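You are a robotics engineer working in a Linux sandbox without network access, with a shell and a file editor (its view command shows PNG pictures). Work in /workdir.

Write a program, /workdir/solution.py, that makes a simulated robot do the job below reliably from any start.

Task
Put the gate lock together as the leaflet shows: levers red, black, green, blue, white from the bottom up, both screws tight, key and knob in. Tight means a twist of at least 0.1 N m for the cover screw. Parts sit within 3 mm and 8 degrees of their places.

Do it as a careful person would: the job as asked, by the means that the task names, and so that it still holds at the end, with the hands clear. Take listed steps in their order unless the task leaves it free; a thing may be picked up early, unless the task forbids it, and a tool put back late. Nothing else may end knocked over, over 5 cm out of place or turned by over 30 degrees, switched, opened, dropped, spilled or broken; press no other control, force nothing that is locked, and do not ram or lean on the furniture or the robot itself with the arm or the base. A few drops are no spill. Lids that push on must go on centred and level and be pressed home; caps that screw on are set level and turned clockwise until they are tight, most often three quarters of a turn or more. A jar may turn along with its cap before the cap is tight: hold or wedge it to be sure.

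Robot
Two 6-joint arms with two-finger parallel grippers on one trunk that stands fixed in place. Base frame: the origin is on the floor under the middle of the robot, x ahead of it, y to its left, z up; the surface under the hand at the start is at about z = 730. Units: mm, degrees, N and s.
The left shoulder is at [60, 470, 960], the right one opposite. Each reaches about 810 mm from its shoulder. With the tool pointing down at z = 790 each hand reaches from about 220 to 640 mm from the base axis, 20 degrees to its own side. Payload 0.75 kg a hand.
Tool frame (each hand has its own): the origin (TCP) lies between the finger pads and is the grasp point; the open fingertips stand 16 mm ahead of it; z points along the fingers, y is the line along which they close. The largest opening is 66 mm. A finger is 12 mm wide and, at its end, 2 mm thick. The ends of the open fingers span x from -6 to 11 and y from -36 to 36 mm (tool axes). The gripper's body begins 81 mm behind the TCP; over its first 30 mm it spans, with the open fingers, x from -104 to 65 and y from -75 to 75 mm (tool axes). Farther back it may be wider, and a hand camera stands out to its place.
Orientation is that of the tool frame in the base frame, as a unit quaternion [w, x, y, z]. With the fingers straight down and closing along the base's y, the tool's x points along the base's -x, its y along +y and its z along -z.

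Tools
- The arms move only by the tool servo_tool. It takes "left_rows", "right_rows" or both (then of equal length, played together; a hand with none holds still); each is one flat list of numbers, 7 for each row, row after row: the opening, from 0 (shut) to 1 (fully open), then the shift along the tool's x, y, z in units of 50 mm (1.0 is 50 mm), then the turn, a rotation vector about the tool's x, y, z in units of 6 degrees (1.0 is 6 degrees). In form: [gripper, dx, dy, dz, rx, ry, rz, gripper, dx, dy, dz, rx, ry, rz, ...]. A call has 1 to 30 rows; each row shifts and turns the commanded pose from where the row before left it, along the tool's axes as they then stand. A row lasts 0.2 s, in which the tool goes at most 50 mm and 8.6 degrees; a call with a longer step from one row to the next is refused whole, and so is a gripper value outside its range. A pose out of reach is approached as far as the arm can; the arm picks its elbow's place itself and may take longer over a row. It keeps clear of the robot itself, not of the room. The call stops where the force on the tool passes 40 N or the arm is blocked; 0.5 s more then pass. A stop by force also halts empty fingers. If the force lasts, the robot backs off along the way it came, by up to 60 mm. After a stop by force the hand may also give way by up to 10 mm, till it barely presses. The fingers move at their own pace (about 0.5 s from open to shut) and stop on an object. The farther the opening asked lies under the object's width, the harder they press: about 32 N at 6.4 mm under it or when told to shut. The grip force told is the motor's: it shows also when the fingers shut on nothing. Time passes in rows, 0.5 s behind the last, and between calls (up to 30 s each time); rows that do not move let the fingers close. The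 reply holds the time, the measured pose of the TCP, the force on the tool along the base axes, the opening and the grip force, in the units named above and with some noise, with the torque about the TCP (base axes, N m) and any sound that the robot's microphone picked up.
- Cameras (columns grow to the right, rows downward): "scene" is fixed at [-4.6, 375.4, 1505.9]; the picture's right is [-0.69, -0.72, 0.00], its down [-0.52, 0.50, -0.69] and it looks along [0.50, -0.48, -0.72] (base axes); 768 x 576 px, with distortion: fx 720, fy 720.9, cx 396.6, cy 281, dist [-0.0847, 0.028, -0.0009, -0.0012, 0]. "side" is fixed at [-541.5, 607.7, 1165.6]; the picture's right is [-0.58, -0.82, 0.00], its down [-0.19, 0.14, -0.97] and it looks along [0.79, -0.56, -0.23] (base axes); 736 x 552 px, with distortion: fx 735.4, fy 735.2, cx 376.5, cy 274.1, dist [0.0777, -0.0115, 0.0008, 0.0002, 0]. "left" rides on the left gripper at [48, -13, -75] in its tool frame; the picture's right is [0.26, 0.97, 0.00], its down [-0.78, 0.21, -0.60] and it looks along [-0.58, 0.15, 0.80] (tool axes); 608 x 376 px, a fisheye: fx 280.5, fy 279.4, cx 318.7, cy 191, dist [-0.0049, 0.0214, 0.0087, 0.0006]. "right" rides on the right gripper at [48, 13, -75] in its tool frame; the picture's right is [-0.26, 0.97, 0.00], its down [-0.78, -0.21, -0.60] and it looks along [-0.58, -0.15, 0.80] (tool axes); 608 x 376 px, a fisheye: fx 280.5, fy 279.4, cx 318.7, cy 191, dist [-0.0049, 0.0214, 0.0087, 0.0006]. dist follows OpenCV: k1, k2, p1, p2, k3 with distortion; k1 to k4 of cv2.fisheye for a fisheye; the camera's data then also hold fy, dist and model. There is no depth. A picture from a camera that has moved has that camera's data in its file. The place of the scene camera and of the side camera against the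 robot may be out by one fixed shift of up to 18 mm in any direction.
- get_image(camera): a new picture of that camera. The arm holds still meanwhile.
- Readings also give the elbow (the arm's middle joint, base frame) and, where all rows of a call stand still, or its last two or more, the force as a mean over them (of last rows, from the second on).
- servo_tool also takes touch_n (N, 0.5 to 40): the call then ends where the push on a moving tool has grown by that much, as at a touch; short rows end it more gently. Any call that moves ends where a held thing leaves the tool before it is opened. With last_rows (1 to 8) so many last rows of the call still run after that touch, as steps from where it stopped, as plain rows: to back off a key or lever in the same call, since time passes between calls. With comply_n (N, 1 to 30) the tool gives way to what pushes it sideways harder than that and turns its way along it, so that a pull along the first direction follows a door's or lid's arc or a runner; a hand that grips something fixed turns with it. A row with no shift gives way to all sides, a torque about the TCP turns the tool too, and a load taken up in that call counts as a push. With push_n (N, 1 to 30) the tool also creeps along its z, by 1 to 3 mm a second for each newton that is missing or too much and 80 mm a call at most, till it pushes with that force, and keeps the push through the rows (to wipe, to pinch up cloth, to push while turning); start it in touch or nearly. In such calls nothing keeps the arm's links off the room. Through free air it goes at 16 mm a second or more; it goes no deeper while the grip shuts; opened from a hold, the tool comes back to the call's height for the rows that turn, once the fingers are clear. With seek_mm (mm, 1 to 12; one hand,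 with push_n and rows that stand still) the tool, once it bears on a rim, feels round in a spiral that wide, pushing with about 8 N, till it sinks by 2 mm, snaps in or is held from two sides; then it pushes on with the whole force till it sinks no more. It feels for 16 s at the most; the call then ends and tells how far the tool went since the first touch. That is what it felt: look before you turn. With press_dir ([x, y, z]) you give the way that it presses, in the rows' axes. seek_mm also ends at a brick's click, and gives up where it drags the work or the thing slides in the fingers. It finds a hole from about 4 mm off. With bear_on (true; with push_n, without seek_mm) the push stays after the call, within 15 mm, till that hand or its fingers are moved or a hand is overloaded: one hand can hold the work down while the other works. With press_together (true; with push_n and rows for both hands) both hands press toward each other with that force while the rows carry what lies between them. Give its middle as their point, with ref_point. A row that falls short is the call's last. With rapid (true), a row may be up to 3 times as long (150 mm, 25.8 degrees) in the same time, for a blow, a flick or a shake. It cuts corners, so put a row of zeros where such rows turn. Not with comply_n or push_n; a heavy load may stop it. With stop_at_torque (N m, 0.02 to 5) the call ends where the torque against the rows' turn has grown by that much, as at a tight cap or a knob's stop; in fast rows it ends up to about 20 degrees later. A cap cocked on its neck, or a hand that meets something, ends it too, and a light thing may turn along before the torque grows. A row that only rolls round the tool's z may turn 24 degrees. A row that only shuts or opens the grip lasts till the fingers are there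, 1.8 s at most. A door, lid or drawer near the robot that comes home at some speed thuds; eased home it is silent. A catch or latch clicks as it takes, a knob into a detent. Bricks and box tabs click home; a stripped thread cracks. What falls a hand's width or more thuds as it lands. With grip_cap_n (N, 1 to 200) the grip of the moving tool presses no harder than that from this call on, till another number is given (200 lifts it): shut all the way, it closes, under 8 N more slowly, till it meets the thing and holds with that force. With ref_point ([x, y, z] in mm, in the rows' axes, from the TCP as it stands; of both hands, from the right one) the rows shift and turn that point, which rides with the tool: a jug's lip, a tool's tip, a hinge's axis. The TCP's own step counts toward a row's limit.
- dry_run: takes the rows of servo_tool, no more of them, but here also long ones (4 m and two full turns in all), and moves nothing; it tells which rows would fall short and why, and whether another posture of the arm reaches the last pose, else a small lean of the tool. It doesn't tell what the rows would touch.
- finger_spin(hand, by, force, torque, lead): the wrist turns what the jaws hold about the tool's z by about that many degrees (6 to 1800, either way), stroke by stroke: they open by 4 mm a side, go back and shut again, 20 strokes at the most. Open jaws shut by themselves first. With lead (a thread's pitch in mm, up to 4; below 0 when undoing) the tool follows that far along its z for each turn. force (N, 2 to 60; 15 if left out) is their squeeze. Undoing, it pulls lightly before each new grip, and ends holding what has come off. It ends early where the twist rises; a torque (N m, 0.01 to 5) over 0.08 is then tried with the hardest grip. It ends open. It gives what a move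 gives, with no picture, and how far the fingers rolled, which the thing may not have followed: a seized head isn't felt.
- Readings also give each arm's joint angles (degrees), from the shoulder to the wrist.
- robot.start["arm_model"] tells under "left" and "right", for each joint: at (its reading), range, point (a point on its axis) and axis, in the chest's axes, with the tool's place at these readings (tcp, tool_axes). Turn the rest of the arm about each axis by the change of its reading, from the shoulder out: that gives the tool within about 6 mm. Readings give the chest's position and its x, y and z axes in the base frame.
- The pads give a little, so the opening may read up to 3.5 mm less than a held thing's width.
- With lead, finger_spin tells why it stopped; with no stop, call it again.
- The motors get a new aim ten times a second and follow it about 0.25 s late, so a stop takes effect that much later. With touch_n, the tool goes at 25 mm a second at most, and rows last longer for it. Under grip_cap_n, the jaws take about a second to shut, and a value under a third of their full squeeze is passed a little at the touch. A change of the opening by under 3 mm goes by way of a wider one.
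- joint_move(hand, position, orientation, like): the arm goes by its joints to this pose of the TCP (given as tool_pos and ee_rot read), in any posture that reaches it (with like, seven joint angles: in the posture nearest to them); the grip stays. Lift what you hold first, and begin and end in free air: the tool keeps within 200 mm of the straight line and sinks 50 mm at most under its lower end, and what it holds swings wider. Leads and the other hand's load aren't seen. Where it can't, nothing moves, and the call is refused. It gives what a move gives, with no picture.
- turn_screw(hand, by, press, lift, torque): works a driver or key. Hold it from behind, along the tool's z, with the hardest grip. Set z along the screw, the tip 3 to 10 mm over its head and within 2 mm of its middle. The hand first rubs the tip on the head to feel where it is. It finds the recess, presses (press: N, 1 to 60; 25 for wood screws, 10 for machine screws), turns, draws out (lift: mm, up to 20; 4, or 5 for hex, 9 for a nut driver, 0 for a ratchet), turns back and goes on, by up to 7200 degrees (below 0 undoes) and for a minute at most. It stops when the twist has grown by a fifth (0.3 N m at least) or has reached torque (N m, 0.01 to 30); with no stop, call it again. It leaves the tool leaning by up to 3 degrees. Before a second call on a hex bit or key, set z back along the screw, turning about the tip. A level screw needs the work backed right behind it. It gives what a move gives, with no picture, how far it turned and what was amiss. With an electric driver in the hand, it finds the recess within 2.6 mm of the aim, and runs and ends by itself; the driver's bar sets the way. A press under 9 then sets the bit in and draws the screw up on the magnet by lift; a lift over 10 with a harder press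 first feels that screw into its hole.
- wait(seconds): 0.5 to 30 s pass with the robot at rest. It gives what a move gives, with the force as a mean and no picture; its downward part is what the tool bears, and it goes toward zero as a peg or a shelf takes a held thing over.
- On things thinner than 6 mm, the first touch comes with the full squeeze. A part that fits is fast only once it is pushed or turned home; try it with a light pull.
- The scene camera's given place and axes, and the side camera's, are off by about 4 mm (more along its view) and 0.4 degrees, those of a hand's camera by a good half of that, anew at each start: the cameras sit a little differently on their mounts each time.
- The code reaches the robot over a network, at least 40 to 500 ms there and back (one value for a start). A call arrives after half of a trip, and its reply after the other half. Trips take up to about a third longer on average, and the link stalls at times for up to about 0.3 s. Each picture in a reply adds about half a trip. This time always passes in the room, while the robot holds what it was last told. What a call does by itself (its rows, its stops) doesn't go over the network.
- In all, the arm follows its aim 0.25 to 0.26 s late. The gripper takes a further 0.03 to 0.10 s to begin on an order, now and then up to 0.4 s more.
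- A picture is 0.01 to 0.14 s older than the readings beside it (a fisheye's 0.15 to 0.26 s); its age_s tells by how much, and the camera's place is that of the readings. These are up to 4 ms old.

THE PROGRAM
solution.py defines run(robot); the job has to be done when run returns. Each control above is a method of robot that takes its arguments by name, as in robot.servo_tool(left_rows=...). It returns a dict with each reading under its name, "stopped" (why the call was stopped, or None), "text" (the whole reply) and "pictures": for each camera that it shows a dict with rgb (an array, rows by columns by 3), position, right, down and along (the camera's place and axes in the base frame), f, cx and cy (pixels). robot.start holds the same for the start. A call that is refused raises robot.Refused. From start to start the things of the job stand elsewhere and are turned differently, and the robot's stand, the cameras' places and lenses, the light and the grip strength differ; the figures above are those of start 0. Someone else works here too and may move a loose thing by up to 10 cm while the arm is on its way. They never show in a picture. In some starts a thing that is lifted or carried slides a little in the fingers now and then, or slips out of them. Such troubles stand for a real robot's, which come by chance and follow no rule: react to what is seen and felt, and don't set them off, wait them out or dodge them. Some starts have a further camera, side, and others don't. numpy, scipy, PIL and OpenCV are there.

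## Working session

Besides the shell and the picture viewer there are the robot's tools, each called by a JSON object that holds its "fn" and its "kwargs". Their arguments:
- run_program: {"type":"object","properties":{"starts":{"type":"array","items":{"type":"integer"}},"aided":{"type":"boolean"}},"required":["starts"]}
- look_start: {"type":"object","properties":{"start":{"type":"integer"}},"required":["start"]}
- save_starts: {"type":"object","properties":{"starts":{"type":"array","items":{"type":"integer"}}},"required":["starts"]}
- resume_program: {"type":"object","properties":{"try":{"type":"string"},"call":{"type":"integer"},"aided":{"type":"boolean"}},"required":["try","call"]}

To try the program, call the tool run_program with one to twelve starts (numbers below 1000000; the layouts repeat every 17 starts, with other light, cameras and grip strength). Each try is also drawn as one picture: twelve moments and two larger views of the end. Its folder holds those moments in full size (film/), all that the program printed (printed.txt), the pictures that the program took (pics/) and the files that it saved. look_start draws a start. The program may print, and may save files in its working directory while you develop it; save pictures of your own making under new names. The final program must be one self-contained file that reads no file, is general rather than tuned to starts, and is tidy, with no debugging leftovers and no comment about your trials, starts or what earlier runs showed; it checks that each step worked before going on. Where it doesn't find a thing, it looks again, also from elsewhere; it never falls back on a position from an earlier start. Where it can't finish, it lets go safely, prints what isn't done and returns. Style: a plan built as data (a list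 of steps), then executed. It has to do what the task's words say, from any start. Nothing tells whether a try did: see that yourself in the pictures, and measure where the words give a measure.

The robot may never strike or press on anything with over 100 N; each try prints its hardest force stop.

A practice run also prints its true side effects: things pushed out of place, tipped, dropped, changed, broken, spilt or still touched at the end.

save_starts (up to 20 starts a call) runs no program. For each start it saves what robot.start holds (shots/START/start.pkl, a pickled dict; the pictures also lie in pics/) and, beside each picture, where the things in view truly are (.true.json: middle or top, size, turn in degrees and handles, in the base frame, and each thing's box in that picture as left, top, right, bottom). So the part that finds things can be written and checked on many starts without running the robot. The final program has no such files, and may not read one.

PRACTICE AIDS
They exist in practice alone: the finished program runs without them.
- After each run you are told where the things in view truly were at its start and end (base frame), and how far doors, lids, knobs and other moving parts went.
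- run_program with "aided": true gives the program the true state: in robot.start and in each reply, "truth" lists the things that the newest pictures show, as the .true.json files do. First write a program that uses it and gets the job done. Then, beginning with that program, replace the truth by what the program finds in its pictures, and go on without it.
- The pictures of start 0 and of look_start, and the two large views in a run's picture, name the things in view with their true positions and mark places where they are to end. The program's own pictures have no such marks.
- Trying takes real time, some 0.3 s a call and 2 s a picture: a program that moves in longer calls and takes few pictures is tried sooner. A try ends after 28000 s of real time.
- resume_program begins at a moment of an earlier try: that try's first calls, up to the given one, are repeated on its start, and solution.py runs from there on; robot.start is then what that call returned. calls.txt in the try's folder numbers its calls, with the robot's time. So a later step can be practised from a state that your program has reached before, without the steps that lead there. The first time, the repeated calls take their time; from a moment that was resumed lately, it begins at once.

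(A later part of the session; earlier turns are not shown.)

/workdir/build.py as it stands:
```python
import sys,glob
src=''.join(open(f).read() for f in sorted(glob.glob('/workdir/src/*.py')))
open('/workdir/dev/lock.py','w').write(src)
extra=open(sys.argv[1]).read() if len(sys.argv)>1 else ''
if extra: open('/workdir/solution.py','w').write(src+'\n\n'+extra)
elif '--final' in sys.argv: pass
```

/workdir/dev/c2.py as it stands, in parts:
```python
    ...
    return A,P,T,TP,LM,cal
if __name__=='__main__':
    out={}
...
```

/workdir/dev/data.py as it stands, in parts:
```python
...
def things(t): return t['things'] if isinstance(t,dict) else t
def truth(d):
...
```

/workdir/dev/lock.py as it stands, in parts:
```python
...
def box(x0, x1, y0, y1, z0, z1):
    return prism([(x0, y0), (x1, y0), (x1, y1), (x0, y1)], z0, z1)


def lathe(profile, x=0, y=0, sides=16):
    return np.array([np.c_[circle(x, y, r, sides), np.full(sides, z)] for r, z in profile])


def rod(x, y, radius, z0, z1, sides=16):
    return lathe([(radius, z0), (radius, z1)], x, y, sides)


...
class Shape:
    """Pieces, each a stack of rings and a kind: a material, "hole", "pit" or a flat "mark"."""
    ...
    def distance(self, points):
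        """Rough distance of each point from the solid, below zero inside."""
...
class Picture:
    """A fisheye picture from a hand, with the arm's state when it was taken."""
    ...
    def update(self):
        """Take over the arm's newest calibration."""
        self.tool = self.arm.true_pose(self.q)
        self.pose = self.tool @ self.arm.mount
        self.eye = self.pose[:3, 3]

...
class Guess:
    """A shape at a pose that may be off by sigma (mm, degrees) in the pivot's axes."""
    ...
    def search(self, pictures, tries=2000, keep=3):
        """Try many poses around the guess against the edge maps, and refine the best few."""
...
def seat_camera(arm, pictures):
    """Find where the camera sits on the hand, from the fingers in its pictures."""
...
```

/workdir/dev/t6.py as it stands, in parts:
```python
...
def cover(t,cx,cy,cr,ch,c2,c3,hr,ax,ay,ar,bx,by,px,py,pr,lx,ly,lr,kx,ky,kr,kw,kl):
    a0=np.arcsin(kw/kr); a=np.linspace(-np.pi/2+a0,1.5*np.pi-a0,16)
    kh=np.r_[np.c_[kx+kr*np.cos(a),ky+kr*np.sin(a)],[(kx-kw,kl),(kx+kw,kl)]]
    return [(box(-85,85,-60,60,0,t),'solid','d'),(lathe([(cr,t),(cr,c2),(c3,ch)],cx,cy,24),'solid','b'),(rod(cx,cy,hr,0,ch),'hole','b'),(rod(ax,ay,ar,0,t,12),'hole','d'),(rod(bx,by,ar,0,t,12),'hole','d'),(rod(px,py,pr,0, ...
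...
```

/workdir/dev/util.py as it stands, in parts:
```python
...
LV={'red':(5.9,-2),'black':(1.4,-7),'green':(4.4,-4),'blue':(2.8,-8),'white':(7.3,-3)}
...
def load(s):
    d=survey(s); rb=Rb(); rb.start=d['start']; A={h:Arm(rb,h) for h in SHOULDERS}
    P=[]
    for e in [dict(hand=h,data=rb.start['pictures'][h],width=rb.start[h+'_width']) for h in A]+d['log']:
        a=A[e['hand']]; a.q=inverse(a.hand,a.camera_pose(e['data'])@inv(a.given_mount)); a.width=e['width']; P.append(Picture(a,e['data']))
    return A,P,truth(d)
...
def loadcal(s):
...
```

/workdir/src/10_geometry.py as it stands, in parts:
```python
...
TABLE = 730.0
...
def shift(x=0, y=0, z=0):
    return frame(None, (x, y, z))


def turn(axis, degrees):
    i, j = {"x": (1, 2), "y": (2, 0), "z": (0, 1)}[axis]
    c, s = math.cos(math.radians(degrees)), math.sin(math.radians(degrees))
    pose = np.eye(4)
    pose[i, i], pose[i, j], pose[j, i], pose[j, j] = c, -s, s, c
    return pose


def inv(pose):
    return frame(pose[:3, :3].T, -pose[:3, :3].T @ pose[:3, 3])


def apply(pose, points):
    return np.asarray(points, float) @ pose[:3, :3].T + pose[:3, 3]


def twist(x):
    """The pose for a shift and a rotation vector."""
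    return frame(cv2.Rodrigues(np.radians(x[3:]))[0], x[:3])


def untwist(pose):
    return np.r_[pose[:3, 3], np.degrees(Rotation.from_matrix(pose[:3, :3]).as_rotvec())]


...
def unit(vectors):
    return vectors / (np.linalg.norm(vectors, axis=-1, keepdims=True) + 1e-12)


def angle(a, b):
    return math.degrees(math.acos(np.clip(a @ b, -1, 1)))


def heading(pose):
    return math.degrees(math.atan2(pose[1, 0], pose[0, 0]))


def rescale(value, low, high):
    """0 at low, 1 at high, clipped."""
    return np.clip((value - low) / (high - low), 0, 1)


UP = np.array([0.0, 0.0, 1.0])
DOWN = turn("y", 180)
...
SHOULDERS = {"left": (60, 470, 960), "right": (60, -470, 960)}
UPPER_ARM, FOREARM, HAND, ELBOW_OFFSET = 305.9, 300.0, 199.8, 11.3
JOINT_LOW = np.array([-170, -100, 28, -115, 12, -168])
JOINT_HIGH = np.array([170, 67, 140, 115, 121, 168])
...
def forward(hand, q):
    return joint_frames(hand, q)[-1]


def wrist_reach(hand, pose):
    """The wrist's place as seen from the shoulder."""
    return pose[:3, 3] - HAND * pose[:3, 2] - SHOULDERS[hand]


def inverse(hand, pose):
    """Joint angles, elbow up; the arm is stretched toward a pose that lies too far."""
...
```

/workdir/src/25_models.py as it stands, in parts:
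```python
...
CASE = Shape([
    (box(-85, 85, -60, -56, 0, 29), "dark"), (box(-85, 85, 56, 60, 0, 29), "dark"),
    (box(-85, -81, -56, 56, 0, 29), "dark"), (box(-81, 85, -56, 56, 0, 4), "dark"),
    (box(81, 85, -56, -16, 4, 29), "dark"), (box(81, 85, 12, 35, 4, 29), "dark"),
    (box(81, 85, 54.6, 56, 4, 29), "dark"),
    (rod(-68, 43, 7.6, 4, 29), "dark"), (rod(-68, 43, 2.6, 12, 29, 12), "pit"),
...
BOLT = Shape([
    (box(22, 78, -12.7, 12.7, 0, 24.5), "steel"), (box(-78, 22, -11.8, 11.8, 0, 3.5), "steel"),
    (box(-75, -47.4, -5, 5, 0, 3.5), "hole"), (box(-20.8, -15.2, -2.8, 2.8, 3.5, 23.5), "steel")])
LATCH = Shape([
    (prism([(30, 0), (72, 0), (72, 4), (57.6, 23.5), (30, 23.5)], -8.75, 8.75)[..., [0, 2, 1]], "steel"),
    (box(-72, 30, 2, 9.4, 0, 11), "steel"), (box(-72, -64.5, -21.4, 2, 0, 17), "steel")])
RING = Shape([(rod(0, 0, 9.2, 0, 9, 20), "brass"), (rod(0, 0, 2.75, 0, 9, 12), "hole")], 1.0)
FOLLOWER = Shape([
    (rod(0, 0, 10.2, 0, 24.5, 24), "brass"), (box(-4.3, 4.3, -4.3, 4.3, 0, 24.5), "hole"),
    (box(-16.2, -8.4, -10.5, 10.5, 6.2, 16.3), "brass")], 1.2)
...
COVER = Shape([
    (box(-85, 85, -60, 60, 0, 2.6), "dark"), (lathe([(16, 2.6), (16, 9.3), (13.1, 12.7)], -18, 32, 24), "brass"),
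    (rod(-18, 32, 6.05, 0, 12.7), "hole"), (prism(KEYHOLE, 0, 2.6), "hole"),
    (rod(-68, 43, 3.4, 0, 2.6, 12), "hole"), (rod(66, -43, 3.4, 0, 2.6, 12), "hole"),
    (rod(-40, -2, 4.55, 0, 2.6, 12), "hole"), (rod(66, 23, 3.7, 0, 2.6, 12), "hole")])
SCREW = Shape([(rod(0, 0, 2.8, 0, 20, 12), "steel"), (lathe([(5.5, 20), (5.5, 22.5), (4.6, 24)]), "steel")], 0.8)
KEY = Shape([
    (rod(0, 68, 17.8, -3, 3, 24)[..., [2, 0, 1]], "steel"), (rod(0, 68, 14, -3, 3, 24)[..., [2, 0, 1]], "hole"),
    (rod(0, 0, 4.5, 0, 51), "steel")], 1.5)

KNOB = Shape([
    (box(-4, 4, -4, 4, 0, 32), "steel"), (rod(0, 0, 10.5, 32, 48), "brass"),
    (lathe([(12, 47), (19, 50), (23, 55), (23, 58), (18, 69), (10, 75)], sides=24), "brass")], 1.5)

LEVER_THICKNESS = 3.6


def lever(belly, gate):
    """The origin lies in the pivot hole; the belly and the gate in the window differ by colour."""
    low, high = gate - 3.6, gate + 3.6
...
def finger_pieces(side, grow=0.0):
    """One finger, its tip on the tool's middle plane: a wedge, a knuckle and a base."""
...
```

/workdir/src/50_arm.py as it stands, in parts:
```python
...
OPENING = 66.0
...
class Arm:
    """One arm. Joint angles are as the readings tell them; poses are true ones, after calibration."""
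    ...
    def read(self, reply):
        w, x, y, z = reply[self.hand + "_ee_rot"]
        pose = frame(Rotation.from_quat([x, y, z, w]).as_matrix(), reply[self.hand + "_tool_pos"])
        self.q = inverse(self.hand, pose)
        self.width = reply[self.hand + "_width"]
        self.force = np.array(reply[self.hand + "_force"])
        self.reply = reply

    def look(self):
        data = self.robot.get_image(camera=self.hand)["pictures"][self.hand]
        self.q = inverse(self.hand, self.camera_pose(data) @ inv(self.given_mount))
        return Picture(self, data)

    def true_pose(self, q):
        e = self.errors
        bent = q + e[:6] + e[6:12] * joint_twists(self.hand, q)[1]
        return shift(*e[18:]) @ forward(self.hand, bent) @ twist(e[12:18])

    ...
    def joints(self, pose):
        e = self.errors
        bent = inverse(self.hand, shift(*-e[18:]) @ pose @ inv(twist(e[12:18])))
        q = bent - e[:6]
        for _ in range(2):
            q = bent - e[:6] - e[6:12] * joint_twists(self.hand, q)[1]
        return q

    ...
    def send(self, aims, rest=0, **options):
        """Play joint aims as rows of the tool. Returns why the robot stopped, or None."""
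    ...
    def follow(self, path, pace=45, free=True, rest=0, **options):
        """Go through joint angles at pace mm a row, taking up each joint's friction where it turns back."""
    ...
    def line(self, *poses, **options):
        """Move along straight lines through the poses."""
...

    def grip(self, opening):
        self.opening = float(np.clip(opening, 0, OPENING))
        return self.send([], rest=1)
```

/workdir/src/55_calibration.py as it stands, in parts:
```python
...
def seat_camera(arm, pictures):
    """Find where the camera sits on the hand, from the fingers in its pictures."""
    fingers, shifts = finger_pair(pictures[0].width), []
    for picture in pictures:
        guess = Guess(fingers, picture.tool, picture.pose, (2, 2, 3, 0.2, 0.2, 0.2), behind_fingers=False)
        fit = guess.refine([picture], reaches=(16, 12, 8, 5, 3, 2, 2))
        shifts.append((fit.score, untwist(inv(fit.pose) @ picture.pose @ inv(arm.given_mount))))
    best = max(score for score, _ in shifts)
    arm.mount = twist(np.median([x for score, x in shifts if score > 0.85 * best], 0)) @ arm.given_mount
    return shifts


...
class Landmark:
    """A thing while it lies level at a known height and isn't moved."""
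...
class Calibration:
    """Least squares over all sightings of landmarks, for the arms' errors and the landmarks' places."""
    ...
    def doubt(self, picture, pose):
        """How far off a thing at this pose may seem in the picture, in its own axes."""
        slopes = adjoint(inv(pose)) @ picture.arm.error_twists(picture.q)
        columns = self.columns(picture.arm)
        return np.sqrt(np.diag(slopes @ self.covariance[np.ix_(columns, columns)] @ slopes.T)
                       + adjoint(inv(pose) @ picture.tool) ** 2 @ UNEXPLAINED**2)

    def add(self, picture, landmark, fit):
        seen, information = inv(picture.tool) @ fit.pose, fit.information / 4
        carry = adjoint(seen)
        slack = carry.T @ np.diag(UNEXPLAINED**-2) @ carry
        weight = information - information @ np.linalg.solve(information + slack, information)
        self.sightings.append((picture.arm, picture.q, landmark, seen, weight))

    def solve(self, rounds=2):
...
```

View /workdir/m1.png

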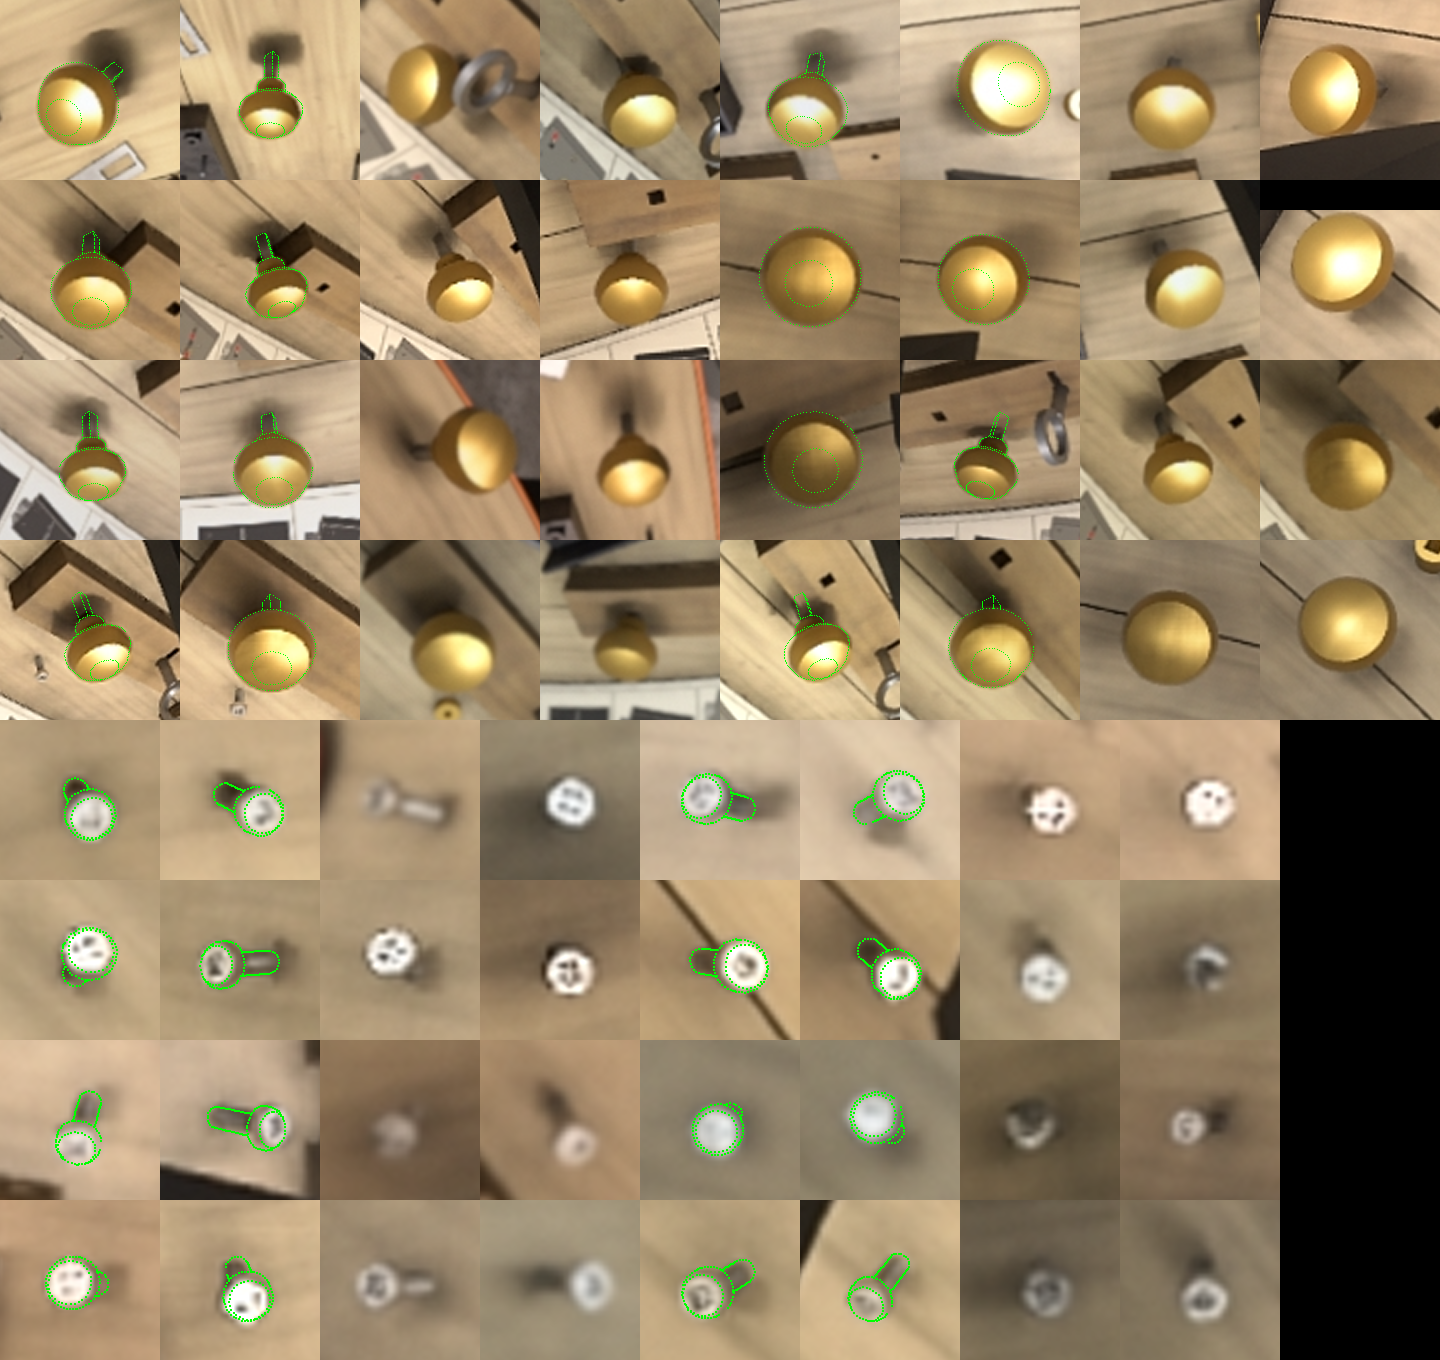

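```bash
cd /workdir; python3 - <<'EOF'
import re
s=open('src/25_models.py').read()
old=s[s.index('KNOB = Shape'):s.index('LEVER_THICKNESS')]
new='''KNOB = Shape([
    (box(-4, 4, -4, 4, 0, 32), "steel"), (rod(0, 0, 10.5, 32, 44), "brass"),
    (lathe([(23 * math.cos(a), 58 + 17 * math.sin(a)) for a in np.radians(range(-60, 81, 20))], sides=24), "brass")],
    1.5)

KEY_BLOCK = Shape([(box(-50, 150, -27, 27, -6, 24), "wood")], 4)
RAILS = Shape([(box(2, 15, -130, 130, -14, 0), "wood"), (box(37, 50, -130, 130, -14, 0), "wood")], 4)

'''
s=s.replace(old,new)
open('src/25_models.py','w').write(s)

s=open('src/50_arm.py').read()
s=s.replace('''    seat''','''    seat''')
old=s[s.index('    def grip(self'):]
new='''    def glide(self, *offsets, pace=8, **options):
        """Shift the aim through these offsets without turning it, which the arm follows most exactly."""
        here, aim, start = self.pose, forward(self.hand, self.aim), self.q
        places = [np.zeros(3)] + [forward(self.hand, self.joints(shift(*offset) @ here))[:3, 3]
                                  - forward(self.hand, start)[:3, 3] for offset in offsets]
        steps = [np.linspace(a, b, math.ceil(np.linalg.norm(b - a) / pace + 1e-6) + 1)[1:]
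                 for a, b in zip(places, places[1:])]
        stopped = self.send([inverse(self.hand, shift(*step) @ aim) for step in np.concatenate(steps)], **options)
        self.direction = np.where(np.abs(self.q - start) > 0.1, np.sign(self.q - start), self.direction)
        return stopped

    def offset_to(self, pose):
        return pose[:3, 3] - self.pose[:3, 3]

    def stride(self, pose):
        """A short step back from a pose. Coming in along it, each joint keeps turning one way."""
        outward = unit((pose[:3, 3] - SHOULDERS[self.hand]) * (1, 1, 0))
        return 3 * UP - 1.6 * outward + 1.2 * np.cross(UP, outward)

    def grip(self, opening):
        self.opening = float(np.clip(opening, 0, OPENING))
        return self.send([], rest=1)
'''
s=s.replace(old,new)
open('src/50_arm.py','w').write(s)

s=open('src/55_calibration.py').read()
s=s.replace("    return shifts\n","")
open('src/55_calibration.py','w').write(s)
EOF
cat > src/60_parts.py <<'EOF'


# ---------------------------------------------------------------- parts and how to hold them

FINGERTIP = shift(3.8, 0, 16)      # the middle of the fingers' end edges, in the tool's axes
ANY_TURN = tuple(range(0, 360, 15))


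@dataclass
class Grasp:
    pose: np.ndarray    # of the tool, in the part's axes
    width: float
    cost: float


def grasps(point, width, azimuths=(0, 180), leans=(-20, -10, 0, 10, 20, 28, 35, 42, 50), floor=0.0, best=5):
    """Fingertips at a point of the part; at azimuth 0 they close along its y and lean toward its x."""
    x, y, z = point
    return [Grasp(shift(x, y, max(z, floor + 5 * abs(math.sin(math.radians(lean))))) @ turn("z", azimuth)
                  @ turn("y", -lean) @ DOWN @ inv(FINGERTIP), width, (abs(lean - best) / 20) ** 3)
            for azimuth in azimuths for lean in leans]


@dataclass(eq=False)
class Thing:
    name: str
    shape: Shape
    grasps: list = field(default_factory=list)
    turns: tuple = (0,)             # turns about its z that leave it the same
    heights: tuple = (0,)           # over the table, where it may stand at the start
    holder: object = None           # the arm or the thing that carries it
    local: np.ndarray = None        # its pose on the holder, else in the base frame
    landmark: Landmark = None

    @property
    def pose(self):
        return self.local if self.holder is None else self.holder.pose @ self.local

    def put(self, pose, holder=None):
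        self.holder = holder
        self.local = pose if holder is None else inv(holder.pose) @ pose


LEVERS = {"red": (5.9, -2), "black": (1.4, -7), "green": (4.4, -4), "blue": (2.8, -8), "white": (7.3, -3)}


def lock_parts():
    return [
        Thing("case", CASE),
        Thing("cover", COVER, grasps((-18, 32, 4.5), 32, (30, 210), floor=3.4), heights=(14,)),
        Thing("bolt", BOLT, grasps((31, 0, 15), 25.4)),
        Thing("latch", LATCH, grasps((37, 0, 17), 17.5)),
        *(Thing(colour + " lever", lever(*form), grasps((12, 0, 0), 30), heights=(14,))
          for colour, form in LEVERS.items()),
        Thing("knob", KNOB, grasps((0, 0, 54), 46, range(0, 90, 15), best=20), (0, 90, 180, 270), (0, 6)),
        Thing("key", KEY, grasps((0, 0, 78), 6, (90, 270)), heights=(6,)),
        Thing("follower", FOLLOWER, grasps((0, 0, 19), 20.4, range(0, 360, 15))),
        Thing("ring", RING, grasps((0, 0, 4), 18.4, (0,), floor=1.5), ANY_TURN),
        *(Thing(name, SCREW, grasps((0, 0, 20), 11, (0,)), ANY_TURN) for name in ("first screw", "second screw"))]


def hand_points(width):
    """Points on the fingers and the gripper's body, for clearances."""
    tip, root = finger_pieces(1)[0][0][::-1]
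    outline = [np.r_[ring, (ring + np.roll(ring, 1, 0))[1::2] / 2] for ring in (tip, root)]
    finger = np.concatenate([outline[0] + (outline[1] - outline[0]) * d / 73
                             for d in (0, 3, 6, 9, 12, 16, 20, 25, 31, 38, 48, 60, 73)]) + (0, width / 2, 0)
    body = [(x, y, z) for x in (-104, -60, -20, 20, 65) for y in (-75, -38, 0, 38, 75) for z in (-81, -115)]
    camera = [(x, y, -62) for x in (35, 70) for y in (-30, 0, 30)]
    return np.r_[finger, finger * (1, -1, 1), body, camera]
EOF
cat > src/70_scene.py <<'EOF'


# ---------------------------------------------------------------- the scene

SEEN = 0.42     # the least share of its edges that must show for a thing to count as seen


class Scene:
    """Where everything is, as far as the pictures have shown."""

    def __init__(self, arms):
        self.arms = arms
        self.calibration = Calibration(arms)
        self.things = {thing.name: thing for thing in lock_parts()}

    def solids(self, *but):
        return [(thing.shape, thing.pose) for thing in self.things.values()
                if thing.local is not None and thing not in but]

    def clearance(self, points, solids):
        """The least distance of the points from the solids and the table."""
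        least = points[:, 2].min() - TABLE
        for shape, pose in solids:
            local = apply(inv(pose), points)
            near = local[np.linalg.norm(local - shape.middle, axis=1) < shape.radius + max(least, 0)]
            if len(near):
                least = min(least, shape.distance(near).min())
        return least

    def measure(self, thing, picture, slack):
        """Fit a thing that may be off by slack, or return None."""
        sigma = np.hypot(self.calibration.doubt(picture, thing.pose), slack)
        fit = Guess(thing.shape, thing.pose, thing.pose, sigma, self.solids(thing)).search([picture])
        return fit if fit.score > SEEN and fit.support > 40 else None

    def see(self, thing, picture, slack=(2, 2, 0.3, 0.3, 0.3, 2)):
        """Take a resting thing's pose from a picture, and improve the calibration with it."""
        fit = self.measure(thing, picture, slack)
        if fit is None:
            return False
        seen = inv(picture.tool) @ fit.pose
        if thing.landmark is not None:
            if np.linalg.norm((fit.pose - thing.landmark.pose)[:2, 3]) > 3:
                thing.landmark = Landmark(level(fit.pose, thing.landmark.pose[2, 3]))
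            self.calibration.add(picture, thing.landmark, fit)
            self.calibration.solve(1)
            picture.update()
        thing.put(picture.tool @ seen, thing.holder)
        return True

    def see_held(self, thing, picture):
        """Find how a part lies between the fingers; it may have slid or swung."""
        fits = [Guess(thing.shape, thing.pose, picture.tool @ FINGERTIP, sigma, self.solids(thing)).search([picture])
                for sigma in ((1, 0.4, 1, 1, 2, 1), (4, 0.5, 4, 2, 10, 2))]
        fit = fits[fits[1].score > fits[0].score + 0.04]
        if fit.score > SEEN:
            thing.put(fit.pose, picture.arm)
        return fit.score > SEEN
EOF
python3 - <<'EOF'
s=open('/workdir/src/10_geometry.py').read()
s=s.replace('''def rescale(''','''def level(pose, height):
    return shift(*pose[:2, 3], height) @ turn("z", heading(pose))


def raised(pose, by):
    return shift(z=by) @ pose


def rescale(''')
open('/workdir/src/10_geometry.py','w').write(s)
EOF
cat > src/75_routes.py <<'EOF'


# ---------------------------------------------------------------- choosing hands, grasps and ways

HOVER = 40          # how far above its grasp a hand looks at a part
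RELEASE = 5         # how much wider than the part the fingers open inside the case


@dataclass
class Move:
    """One hand takes a part by a grasp and brings it to a pose."""
    arm: Arm
    grasp: Grasp
    start: np.ndarray
    goal: np.ndarray
    cost: float


class Planner:
    def __init__(self, scene):
        self.scene = scene

    def pose_cost(self, arm, tool, width, solids):
        """How awkward a hand's pose is; infinite where it is out of reach or has no room."""
        if np.linalg.norm(wrist_reach(arm.hand, tool)) > UPPER_ARM + FOREARM + 10:
            return math.inf
        qs = np.array([arm.joints(raised(tool, by)) for by in (0, HOVER)])
        margin = min((qs - JOINT_LOW).min(), (JOINT_HIGH - qs).min())
        if margin < 3:
            return math.inf
        room = self.scene.clearance(apply(raised(tool, 1.5), hand_points(width + RELEASE)), solids)
        return math.inf if room < 0.3 else 8 / margin + 2 / room + (qs[0, 5] / 150) ** 2

    def best_turn(self, arm, thing, pose, grasp, solids):
        """The cheapest of the equal poses of a part for a grasp, with its cost."""
        poses = [pose @ turn("z", degrees) for degrees in thing.turns]
        costs = [self.pose_cost(arm, pose @ grasp.pose, grasp.width, solids) for pose in poses]
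        return min(costs), poses[int(np.argmin(costs))]

    def direct(self, thing, start, goal):
        """The best single move from one pose to another, or None."""
        solids, best = self.scene.solids(thing), None
        for grasp, arm in itertools.product(sorted(thing.grasps, key=lambda grasp: grasp.cost), self.scene.arms):
            if best is not None and grasp.cost > best.cost:
                break
            cost, first = self.best_turn(arm, thing, start, grasp, solids)
            if cost < math.inf:
                more, last = self.best_turn(arm, thing, goal, grasp, solids)
                if cost + more + grasp.cost < (best.cost if best else math.inf):
                    best = Move(arm, grasp, first, last, cost + more + grasp.cost)
        return best

    def route(self, arm, goal):
        """Joint angles that lead up, across and down to the goal, clear of everything."""
        points = hand_points(arm.width)[::3]
        if arm.held is not None:
            points = np.r_[points, apply(arm.held.local, arm.held.shape.points[::12])]
        solids, ends = self.scene.solids(arm.held), (arm.pose, goal)
        lows = [apply(pose, points)[:, 2].min() for pose in ends]
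        for height in range(50, 200, 15):
            tops = [raised(pose, max(0, TABLE + height - low)) for pose, low in zip(ends, lows)]
            across = np.linspace(*(arm.joints(pose) for pose in tops), 14)
            if all(self.scene.clearance(apply(arm.true_pose(q), points), solids) > 14 for q in across):
                break
        up, down = ([arm.joints(raised(pose, by)) for by in np.arange(0, top[2, 3] - pose[2, 3], 30)]
                    for pose, top in zip(ends, tops))
        return up[1:] + [across[0], across[-1]] + down[::-1]
EOF
cat > src/80_skills.py <<'EOF'


# ---------------------------------------------------------------- skills

PARKING = {"left": shift(330, 440, 930) @ DOWN, "right": shift(330, -500, 930) @ DOWN}


class Setback(Exception):
    """A step didn't work this time."""


class Hands:
    """Looking, picking and placing, each checked."""

    def __init__(self, robot):
        self.robot = robot
        self.arms = {hand: Arm(robot, hand) for hand in SHOULDERS}
        self.scene = Scene(list(self.arms.values()))
        self.planner = Planner(self.scene)

    def check(self, stopped):
        if stopped:
            raise Setback(stopped)

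    def park(self, arm):
        if np.linalg.norm(arm.offset_to(PARKING[arm.hand])) > 60:
            self.check(arm.follow(self.planner.route(arm, PARKING[arm.hand])))

    def travel(self, arm, goal):
        for other in self.scene.arms:
            if other is not arm:
                self.park(other)
        self.check(arm.follow(self.planner.route(arm, goal), rest=1))

    def line_up(self, arm, goal):
        """Stop two strides short of a pose, with the joints' friction taken up toward it."""
        stride = arm.stride(goal)
        self.check(arm.line(shift(*3.5 * stride) @ goal, shift(*2 * stride) @ goal, pace=20, rest=1))

    def close_in(self, arm, goal):
        """The last two strides, each one making up for what the one before left."""
        for strides in (1, 0):
            self.check(arm.glide(arm.offset_to(goal) + strides * arm.stride(goal)))

    def pick(self, thing, move):
        arm, grasp = move.arm, move.grasp
        thing.put(move.start, thing.holder)
        arm.opening = min(grasp.width + 10, OPENING)
        self.travel(arm, raised(thing.pose @ grasp.pose, HOVER))
        if not self.scene.see(thing, arm.look(), (3, 3, 0.5, 0.5, 0.5, 3)):
            raise Setback(f"the {thing.name} isn't where it was")
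        goal = thing.pose @ grasp.pose
        depth = apply(thing.pose, thing.shape.corners)[:, 2].max() - (goal @ FINGERTIP)[2, 3] + 3
        self.line_up(arm, raised(goal, min(depth, 12)))
        self.close_in(arm, raised(goal, min(depth, 12)))
        self.check(arm.glide(arm.offset_to(goal)))
        arm.grip(0)
        if not -4.5 < arm.width - grasp.width < 2:
            arm.grip(grasp.width + 10)
            arm.line(raised(arm.pose, HOVER))
            raise Setback(f"the fingers missed the {thing.name}")
        local = inv(arm.pose) @ thing.pose
        thing.holder, thing.local = arm, squared_up(local, grasp)
        thing.landmark, arm.held = None, thing
        self.check(arm.line(raised(arm.pose, 5), raised(arm.pose, 45), pace=20, rest=1))
        if not self.scene.see_held(thing, arm.look()):
            raise Setback(f"the {thing.name} doesn't show between the fingers")

    def lower(self, arm, goal):
        """Go straight down to the goal in short steps. Returns how far above it something held the hand up."""
        while True:
            left = -arm.offset_to(goal)[2]
            step = min(left + 2, 8)
            before = arm.pose[2, 3]
            self.check(arm.glide(-step * UP))
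            left = -arm.offset_to(goal)[2]
            if left < 0.8 or before - arm.pose[2, 3] < step - 3:
                return left

    def wiggle(self, arm, radius):
        turns = np.linspace(0, 1, 22)[1:]
        spiral = [(radius * t * math.cos(16 * t), radius * t * math.sin(16 * t), 0) for t in turns]
        self.check(arm.glide(*spiral, (0, 0, 0)))

    def let_go(self, arm, width, pose, holder=None):
        thing = arm.held
        arm.grip(width + RELEASE)
        thing.put(pose, holder)
        arm.held = None
        self.check(arm.line(raised(arm.pose, 4), raised(arm.pose, HOVER), pace=20, rest=1))

    def insert(self, thing, move, step):
        arm, base = move.arm, self.scene.things[step.base]
        seat = inv(base.pose) @ raised(move.goal, -step.drop)

        def tool_at(height):
            return raised(base.pose @ seat @ inv(thing.local), height)

        self.travel(arm, raised(tool_at(step.entry), 16))
        for attempt in range(5):
            self.line_up(arm, tool_at(step.entry + 1.5))
            picture = arm.look()
            if not self.scene.see_held(thing, picture):
                raise Setback(f"the {thing.name} doesn't show between the fingers")
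            if not self.scene.see(base, picture):
                raise Setback(f"the {base.name} isn't where it was")
            goal = tool_at(step.entry + 1.5)
            off = untwist(inv(arm.pose) @ shift(*2 * arm.stride(goal)) @ goal)
            if attempt < 2 and (np.linalg.norm(off[:3]) > 3 or np.linalg.norm(off[3:]) > 1):
                continue
            self.close_in(arm, goal)
            left = self.lower(arm, tool_at(step.drop))
            if left > 1.5:
                self.wiggle(arm, 2.5)
                left = self.lower(arm, tool_at(step.drop))
            if left <= 1.5:
                self.let_go(arm, move.grasp.width, base.pose @ seat, base)
                return
            self.check(arm.line(raised(arm.pose, step.entry + 12 - step.drop - left), free=False))
        raise Setback(f"the {thing.name} won't go in")


def squared_up(local, grasp):
    """A part's pose in the hand once the closing fingers have centred it."""
    x, _, z, _, swing, _ = untwist(inv(FINGERTIP) @ local @ grasp.pose @ FINGERTIP)
    return FINGERTIP @ twist(np.array([x, 0, z, 0, swing, 0])) @ inv(grasp.pose @ FINGERTIP)
EOF
cat > src/90_plan.py <<'EOF'


# ---------------------------------------------------------------- the plan

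@dataclass
class Insert:
    """Set a part into its seat, given in the axes of the case or the cover."""
    part: str
    base: str
    seat: tuple
    entry: float        # how far above the seat it first meets what guides it
    drop: float = 0.0   # how far above the seat it is let go

    def run(self, hands):
        thing, base = (hands.scene.things[name] for name in (self.part, self.base))
        move = hands.planner.direct(thing, thing.pose, raised(base.pose @ shift(*self.seat), self.drop))
        if move is None:
            raise Setback("no way")
        hands.pick(thing, move)
        hands.insert(thing, move, self)
        picture = move.arm.look()
        hands.scene.see(base, picture)
        hands.scene.see(thing, picture, (1, 1, 1, 1, 1, 2))


PLAN = [
    Insert("bolt", "case", (29.7, -2, 4), 33),
    Insert("ring", "case", (2, -36, 4), 23, 5),
    *(Insert(colour + " lever", "case", (-40, -2, 7.5 + k * LEVER_THICKNESS), 29.5 - k * LEVER_THICKNESS, 1)
      for k, colour in enumerate(LEVERS)),
    Insert("latch", "case", (28.8, 44.8, 4), 25, 9),
    Insert("follower", "case", (-18, 32, 0.6), 25),
    Insert("cover", "case", (0, 0, 29), 8),
    Insert("first screw", "cover", (-68, 43, -3), 5.6),
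    Insert("second screw", "cover", (66, -43, -3), 5.6),
    Insert("key", "cover", (2, -36, -16), 18.6),
    Insert("knob", "cover", (-18, 32, -19.3), 32),
]
EOF
python3 build.py; cd dev; cat > p1.py <<'EOF'
from util import *
NM={'screw1':'first screw','screw2':'second screw',**{c:c+' lever' for c in LV}}
def scene_for(s):
    A,P,T,TP,G=loadcal(s); sc=Scene(list(A.values()))
    for n,(sh,p) in TP.items(): sc.things[NM.get(n,n)].put(p)
    sc.things['block']=Thing('block',KEY_BLOCK,local=sc.things['key'].pose)
    sc.things['rails']=Thing('rails',RAILS,local=sc.things['white lever'].pose)
    return sc,P
if __name__=='__main__':
  for s in range(17):
    sc,P=scene_for(s); pl=Planner(sc); out=[]; t=time.process_time()
    for st in PLAN:
        th=sc.things[st.part]; goal=sc.things[st.base].pose@shift(*st.seat)
        m=pl.direct(th,th.pose,raised(goal,st.drop))
        out.append(st.part[:4]+(':--' if m is None else f':{m.arm.hand[0]}{angle(m.grasp.pose[:3,2],-UP)*-np.sign(m.grasp.pose[2,0]+1e-9):.0f}/{m.cost:.0f}'))
        th.put(goal)
    print(s,' '.join(out),round(time.process_time()-t,1))
EOF
OMP_NUM_THREADS=1 python3 p1.py
```

```text
0 bolt:r10/2 ring:r35/8 red :-- blac:l50/17 gree:-- blue:l42/12 whit:l42/12 latc:r-0/4 foll:r35/7 cove:r10/3 firs:r20/2 seco:r10/1 key:r28/3 knob:r10/1 2.4
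1 bolt:r-10/3 ring:l20/5 red :l20/4 blac:l20/5 gree:l20/4 blue:l20/4 whit:l20/4 latc:r-0/3 foll:l20/5 cove:r-0/2 firs:l10/1 seco:r20/2 key:r28/3 knob:r20/1 2.4
2 bolt:r-10/3 ring:r20/4 red :-- blac:r20/3 gree:-- blue:r20/4 whit:r35/8 latc:r-0/3 foll:-- cove:r-0/1 firs:r35/6 seco:r20/2 key:r10/1 knob:r10/1 2.2
3 bolt:r-10/3 ring:r-0/1 red :-- blac:r10/3 gree:-- blue:r20/4 whit:r-20/7 latc:r-0/2 foll:r10/1 cove:r-0/1 firs:-- seco:r-0/1 key:r10/1 knob:r10/1 2.9
4 bolt:r10/2 ring:l10/3 red :l10/3 blac:l10/4 gree:l10/4 blue:l10/4 whit:l10/4 latc:r10/3 foll:l20/3 cove:-- firs:l10/1 seco:l20/3 key:-- knob:r28/1 2.0
5 bolt:r10/3 ring:r20/3 red :l28/7 blac:l28/9 gree:l28/7 blue:l28/7 whit:l28/6 latc:r-0/3 foll:r10/2 cove:r-0/2 firs:r10/1 seco:-- key:r20/2 knob:r20/1 3.0
6 bolt:r10/2 ring:-- red :l35/8 blac:l28/9 gree:l28/7 blue:l28/7 whit:l28/7 latc:r-0/3 foll:r10/3 cove:r-0/2 firs:l20/3 seco:l35/6 key:r50/15 knob:r28/2 2.1
7 bolt:r10/2 ring:l50/19 red :l28/6 blac:l28/6 gree:l28/7 blue:l28/6 whit:l28/6 latc:r-0/2 foll:-- cove:r-0/2 firs:r20/2 seco:l50/15 key:r42/9 knob:r28/1 2.4
8 bolt:r10/3 ring:-- red :-- blac:-- gree:-- blue:-- whit:-- latc:r-0/3 foll:-- cove:r10/3 firs:l50/15 seco:r28/4 key:r35/5 knob:r28/2 1.4
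9 bolt:r10/3 ring:r-0/1 red :-- blac:r28/6 gree:-- blue:r42/12 whit:-- latc:r-10/3 foll:r28/6 cove:r-0/2 firs:r10/1 seco:-- key:r20/2 knob:r20/2 1.9
10 bolt:r10/3 ring:r10/2 red :l42/11 blac:l42/12 gree:l42/11 blue:l35/9 whit:l35/9 latc:r-0/4 foll:r10/3 cove:r-0/2 firs:l28/3 seco:r35/7 key:r10/1 knob:r10/1 2.6
11 bolt:r10/3 ring:-- red :l28/5 blac:r35/7 gree:l28/6 blue:l28/6 whit:l28/6 latc:r-10/5 foll:l35/9 cove:r-0/2 firs:r10/1 seco:l42/9 key:r10/1 knob:r20/1 2.0
12 bolt:r10/2 ring:r20/3 red :-- blac:l35/8 gree:-- blue:l28/7 whit:l28/7 latc:r-0/2 foll:r35/9 cove:r-0/2 firs:r20/2 seco:-- key:r28/3 knob:r20/1 2.1
13 bolt:r10/2 ring:-- red :l42/10 blac:l35/11 gree:l35/9 blue:l35/9 whit:l35/8 latc:r-0/3 foll:-- cove:r-0/2 firs:r20/2 seco:-- key:r35/6 knob:r20/1 1.4
14 bolt:r10/2 ring:r20/4 red :l20/4 blac:l20/4 gree:l20/4 blue:l20/4 whit:l20/4 latc:r-0/3 foll:r10/2 cove:r-0/2 firs:l28/4 seco:r28/3 key:r20/2 knob:r20/1 1.6
15 bolt:r10/2 ring:-- red :l35/8 blac:l35/8 gree:l35/8 blue:l35/8 whit:l35/8 latc:r-0/3 foll:r20/3 cove:r-0/2 firs:r10/1 seco:-- key:r42/10 knob:r28/1 1.2
16 bolt:r10/2 ring:r-0/1 red :-- blac:r28/5 gree:-- blue:r42/11 whit:-- latc:r-10/4 foll:-- cove:r-0/1 firs:r10/1 seco:r-0/1 key:r20/2 knob:r20/1 1.7
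```

```bash
cd /workdir; cat > dev/harness.py <<'EOF'
import pickle, sys, types, time, os, io, traceback
np.set_printoptions(precision=2,suppress=True,linewidth=200)
LOG=[]; STATE={'calls':0}
_m=types.ModuleType('solmod'); sys.modules['solmod']=_m
for _k,_v in list(globals().items()):
    if isinstance(_v,type) and _v.__module__==__name__:
        _v.__module__='solmod'; setattr(_m,_k,_v)
class Proxy:
    def __init__(s,r): s.r=r; s.start=r.start; s.Refused=r.Refused; s.truth={}; s.note(r.start); s.t=r.start.get('time',0)
    def note(s,r):
        t=r.get('truth')
        if t is None: return
        s.last=t['things'] if isinstance(t,dict) else t
        for x in s.last:
            k=x['name']
            if k=='cover screw': k=next(n for n in ('cover screw','cover screw2','x') if n=='x' or n not in s.truth or np.linalg.norm(np.array(s.truth[n]['centre'])-x['centre'])<5)
            s.truth[k]=x
    def __getattr__(s,n):
        def f(**k):
            r=getattr(s.r,n)(**k); STATE['calls']+=1; s.t=r.get('time',s.t)
            if n=='get_image': s.note(r)
            if n not in('get_image','servo_tool') or r.get('stopped') or 'sound' in r.get('text',''):
                dbg('  !!',n,STATE['calls'],r.get('stopped'),[l for l in r.get('text','').split('\n') if not l.startswith(('left_','right_','chest','time'))])
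            return r
        return f
DBG=open('dbg.txt','w')
def dbg(*a): print(*a,file=DBG,flush=True)
def shape_name(sh):
    for k,v in globals().items():
        if v is sh: return k
    return next((t.name for t in HANDS.scene.things.values() if t.shape is sh),'?')
_search=Guess.search
def search(self,pictures,*a,**k):
    f=_search(self,pictures,*a,**k)
    if len(pictures)==1 and STATE.get('log'):
        p=pictures[0]; n=shape_name(self.shape)
        LOG.append(dict(call=STATE['calls'],name=n,rgb=p.rgb,pose=p.pose,tool=p.tool,width=p.width,hand=p.arm.hand,guess=self.pose,pivot=self.pivot,sigma=self.sigma,solids=[(shape_name(a),b) for a,b in self.solids],fit=f.pose,score=f.score))
        dbg(f'   #{len(LOG)-1} c{STATE["calls"]} {n} {f.score:.2f}/{f.support:.0f}',untwist(inv(self.pivot)@f.pose@inv(self.pose)@self.pivot))
    return f
Guess.search=search
def wrap(cls,name,after):
    g=getattr(cls,name)
    def f(self,*a,**k):
        r=g(self,*a,**k); after(self,r,*a,**k); return r
    setattr(cls,name,f)
wrap(Hands,'close_in',lambda s,r,arm,goal:dbg('  close_in',-arm.offset_to(goal),untwist(inv(goal)@arm.pose)[3:]))
wrap(Hands,'line_up',lambda s,r,arm,goal:dbg('  line_up',-arm.offset_to(goal)-2*arm.stride(goal),untwist(inv(goal)@arm.pose)[3:]))
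wrap(Hands,'lower',lambda s,r,arm,goal,*a,**k:dbg('  lower',-arm.offset_to(goal),arm.force))
wrap(Hands,'wiggle',lambda s,r,arm,*a:dbg('  wiggle',arm.pose[:3,3],arm.force))
wrap(Arm,'grip',lambda s,r,o:dbg('  grip',s.hand,round(o,1),'->',s.width,s.reply[s.hand+'_finger_force']))
class Pk(pickle.Pickler):
    def persistent_id(s,o):
        if isinstance(o,Proxy): return 'robot'
class Upk(pickle.Unpickler):
    def persistent_load(s,i): return ROBOT
def checkpoint(k):
    b=io.BytesIO(); sc=HANDS.scene
    st=dict(calls=STATE['calls'],arms={h:{a:v for a,v in vars(x).items() if a not in('robot','held','reply')} for h,x in HANDS.arms.items()},
        things={n:(t.holder and getattr(t.holder,'name',None),t.local,t.landmark,isinstance(t.holder,Arm) and t.holder.hand) for n,t in sc.things.items()},
        sight=[(a.hand,*r) for a,*r in sc.calibration.sightings],cov=sc.calibration.covariance,extra={a:v for a,v in vars(sc).items() if a not in('arms','things','calibration','pictures')})
    pickle.dump(st,open(f'ck{k}.pkl','wb'))
def restore(path):
    st=pickle.load(open(path,'rb')); sc=HANDS.scene; STATE['calls']=st['calls']
    for h,d in st['arms'].items(): vars(HANDS.arms[h]).update(d)
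    for n,(holder,local,lm,hand) in st['things'].items():
        if n not in sc.things: continue
        t=sc.things[n]; t.holder=HANDS.arms[hand] if hand else holder and sc.things[holder]; t.local=local; t.landmark=lm
        if hand: HANDS.arms[hand].held=t
    sc.calibration.sightings=[(HANDS.arms[h],*r) for h,*r in st['sight']]; sc.calibration.covariance=st['cov']; vars(sc).update(st['extra'])
def truth_poses(T):
    out={}
    M={'lock case':('case',(0,0)),'dead bolt':('bolt',(0,0)),'bevelled latch':('latch',(0,-6)),'brass ward ring':('ring',(0,0)),
       'brass follower':('follower',(-2.7,0)),'lock cover plate':('cover',(0,0)),'gate key':('key',(0,0)),'brass door knob':('knob',(0,0)),
       'cover screw':('first screw',(0,0)),'cover screw2':('second screw',(0,0))}
    for c in LEVERS: M[c+'-marked lock lever']=(c+' lever',(27.5,-LEVERS[c][0]/2))
    for k,(n,o) in M.items():
        if k in T:
            t=T[k]; z=t['foot_top_z'][0] if n!='cover' else t['centre'][2]-7
            out[n]=shift(*t['centre'][:2],z)@turn('z',t['yaw'])@shift(-o[0],-o[1])
    return out
def begin(robot,resume=None):
    global HANDS,ROBOT
    ROBOT=Proxy(robot)
    if resume: ROBOT.start=pickle.load(open(os.path.dirname(resume)+'/start.pkl','rb'))
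    pickle.dump(ROBOT.start,open('start.pkl','wb'))
    HANDS=Hands(ROBOT)
    if resume: restore(resume)
    return HANDS
def finish():
    pickle.dump(LOG,open('fits.pkl','wb')); print('cpu',round(time.process_time()))
EOF
cat > dev/x3.py <<'EOF'
RESUME=None; FIRST=0; LAST=10
VIEWS={'left':[(400,100,0,15),(450,160,30,15),(550,220,30,0),(350,330,0,15)],
       'right':[(300,-20,0,15),(500,-200,0,15),(500,-260,60,15),(500,-440,60,15),(300,-560,90,15)]}
def aided_survey(H):
    sc=H.scene; P=[Picture(a,H.robot.start['pictures'][h]) for h,a in H.arms.items()]
    a=H.arms['right']; a.follow([a.joints(shift(380,-330,960)@DOWN)])
    for h,a in H.arms.items():
        for x,y,yaw,lean in VIEWS[h]:
            a.follow([a.joints(shift(x,y,960)@turn('z',yaw)@turn('y',lean)@DOWN)],rest=1); P.append(a.look())
        seat_camera(a,[p for p in P if p.arm is a])
    for p in P: p.update()
    TP=truth_poses(H.robot.truth); cal=sc.calibration
    for n,p in TP.items():
        t=sc.things[n]; t.put(p)
        if n not in('cover','knob','key'): t.landmark=Landmark(p)
    names=['case']+[c+' lever' for c in LEVERS]+['bolt','latch']
    for n in names:
        t=sc.things[n]
        for p in P:
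            lm=t.landmark; g=Guess(t.shape,lm.pose,lm.pose,np.hypot(cal.doubt(p,lm.pose),[1,1,.2,.2,.2,1]))
            if g.outline(p,np.zeros(6))[3].sum()<200: continue
            f=g.search([p])
            if f.score>0.5:
                cal.add(p,lm,f)
                if n=='case':
                    cal.solve(1)
                    for q in P: q.update()
        cal.solve(1)
        for q in P: q.update()
    for n,t in sc.things.items():
        if n in names: t.put(t.landmark.pose)
        else:
            f=Guess(t.shape,t.pose,t.pose,(4,4,.3,.3,.3,1) if n!='cover' else (4,4,3,4,4,1)).search(P); t.put(f.pose); dbg(n,f.score,untwist(inv(TP[n])@f.pose))
            if t.landmark: t.landmark=Landmark(level(f.pose,t.landmark.pose[2,3]))
def run(robot):
    H=begin(robot,RESUME)
    try:
        if not RESUME: aided_survey(H)
        STATE['log']=True
        for k,st in list(enumerate(PLAN))[FIRST:LAST]:
            checkpoint(k); print(k,st.part,'call',STATE['calls'],'t',H.robot.t); dbg('STEP',k,st.part,STATE['calls'],H.robot.t)
            st.run(H)
        checkpoint(LAST); print('end',STATE['calls'])
    except Setback as e: print('setback',e)
    except Exception: print(traceback.format_exc())
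    finish()
EOF
cat > build.py <<'EOF'
import sys,glob
src=''.join(open(f).read() for f in sorted(glob.glob('/workdir/src/*.py')))
open('/workdir/dev/lock.py','w').write(src)
if sys.argv[1:]==['final']: open('/workdir/solution.py','w').write(src)
elif sys.argv[1:]:
    extra=open('/workdir/dev/harness.py').read()+open(sys.argv[1]).read()+'\n'+'\n'.join(sys.argv[2:])+'\n'
    open('/workdir/solution.py','w').write(src+'\n\n'+extra)
EOF
python3 build.py dev/x3.py LAST=4
```

```text
(no output)
```

{"fn": "run_program", "kwargs": {"starts": [1], "aided": true}}

```text
start 1: the program ran to its end; ended at 43 s after 29 calls; force stops 0; side effects: lk bolt is still touched; picture: runs/015_start1/film.png
truly, at the start (base frame, mm): lock case middle [408.0, -64.0, 748.0], turned -86.0 degrees; dead bolt middle [362.0, -250.0, 742.0], turned 89.0 degrees; brass ward ring middle [570.0, 152.0, 734.0], turned 164.0 degrees; red-marked lock lever middle [447.0, 190.0, 746.0], turned -90.0 degrees; black-marked lock lever middle [293.0, 190.0, 746.0], turned -90.0 degrees; green-marked lock lever middle [500.0, 190.0, 746.0], turned -90.0 degrees; blue-marked lock lever middle [345.0, 190.0, 746.0], turned -90.0 degrees; white-marked lock lever middle [394.0, 190.0, 746.0], turned -90.0 degrees; bevelled latch middle [275.0, -320.0, 742.0], turned 64.0 degrees; brass follower middle [427.0, 281.0, 743.0], turned 91.0 degrees; lock cover plate middle [516.0, -306.0, 751.0], turned -88.0 degrees; gate key middle [527.0, -33.0, 779.0], turned -92.0 degrees; brass door knob middle [556.0, -80.0, 767.0], turned 178.0 degrees; cover screw middle [269.0, 35.0, 742.0], turned -116.0 degrees; cover screw middle [254.0, 125.0, 742.0], turned -74.0 degrees; cross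 screwdriver middle [250.0, -108.0, 745.0], turned -95.0 degrees
truly, at the end (base frame, mm): lock case middle [408.0, -64.0, 748.0], turned -86.0 degrees; dead bolt middle [366.0, -248.0, 785.0], turned 89.0 degrees; brass ward ring middle [570.0, 152.0, 734.0], turned 164.0 degrees; red-marked lock lever middle [447.0, 190.0, 746.0], turned -90.0 degrees; black-marked lock lever middle [293.0, 190.0, 746.0], turned -90.0 degrees; green-marked lock lever middle [500.0, 190.0, 746.0], turned -90.0 degrees; blue-marked lock lever middle [345.0, 190.0, 746.0], turned -90.0 degrees; white-marked lock lever middle [394.0, 190.0, 746.0], turned -90.0 degrees; bevelled latch middle [275.0, -320.0, 742.0], turned 64.0 degrees; brass follower middle [427.0, 281.0, 743.0], turned 91.0 degrees; lock cover plate middle [516.0, -306.0, 751.0], turned -88.0 degrees; gate key middle [527.0, -33.0, 779.0], turned -92.0 degrees; brass door knob middle [556.0, -80.0, 767.0], turned 178.0 degrees; cover screw middle [269.0, 35.0, 742.0], turned -116.0 degrees; cover screw middle [254.0, 125.0, 742.0], turned -74.0 degrees; cross screwdriver middle [250.0, -108.0, 745.0], turned -95.0 degrees
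0 bolt call 19 t 22.4
Traceback (most recent call last):
  File "solution.py", line 1292, in run
    st.run(H)
    ~~~~~~^^^
  File "solution.py", line 1139, in run
    hands.pick(thing, move)
    ~~~~~~~~~~^^^^^^^^^^^^^
  File "solution.py", line 1060, in pick
    if not self.scene.see_held(thing, arm.look()):
           ~~~~~~~~~~~~~~~~~~~^^^^^^^^^^^^^^^^^^^
  File "solution.py", line 924, in see_held
    fit = fits[fits[1].score > fits[0].score + 0.04]
          ~~~~^^^^^^^^^^^^^^^^^^^^^^^^^^^^^^^^^^^^^^
TypeError: list indices must be integers or slices, not numpy.bool

cpu 10
```

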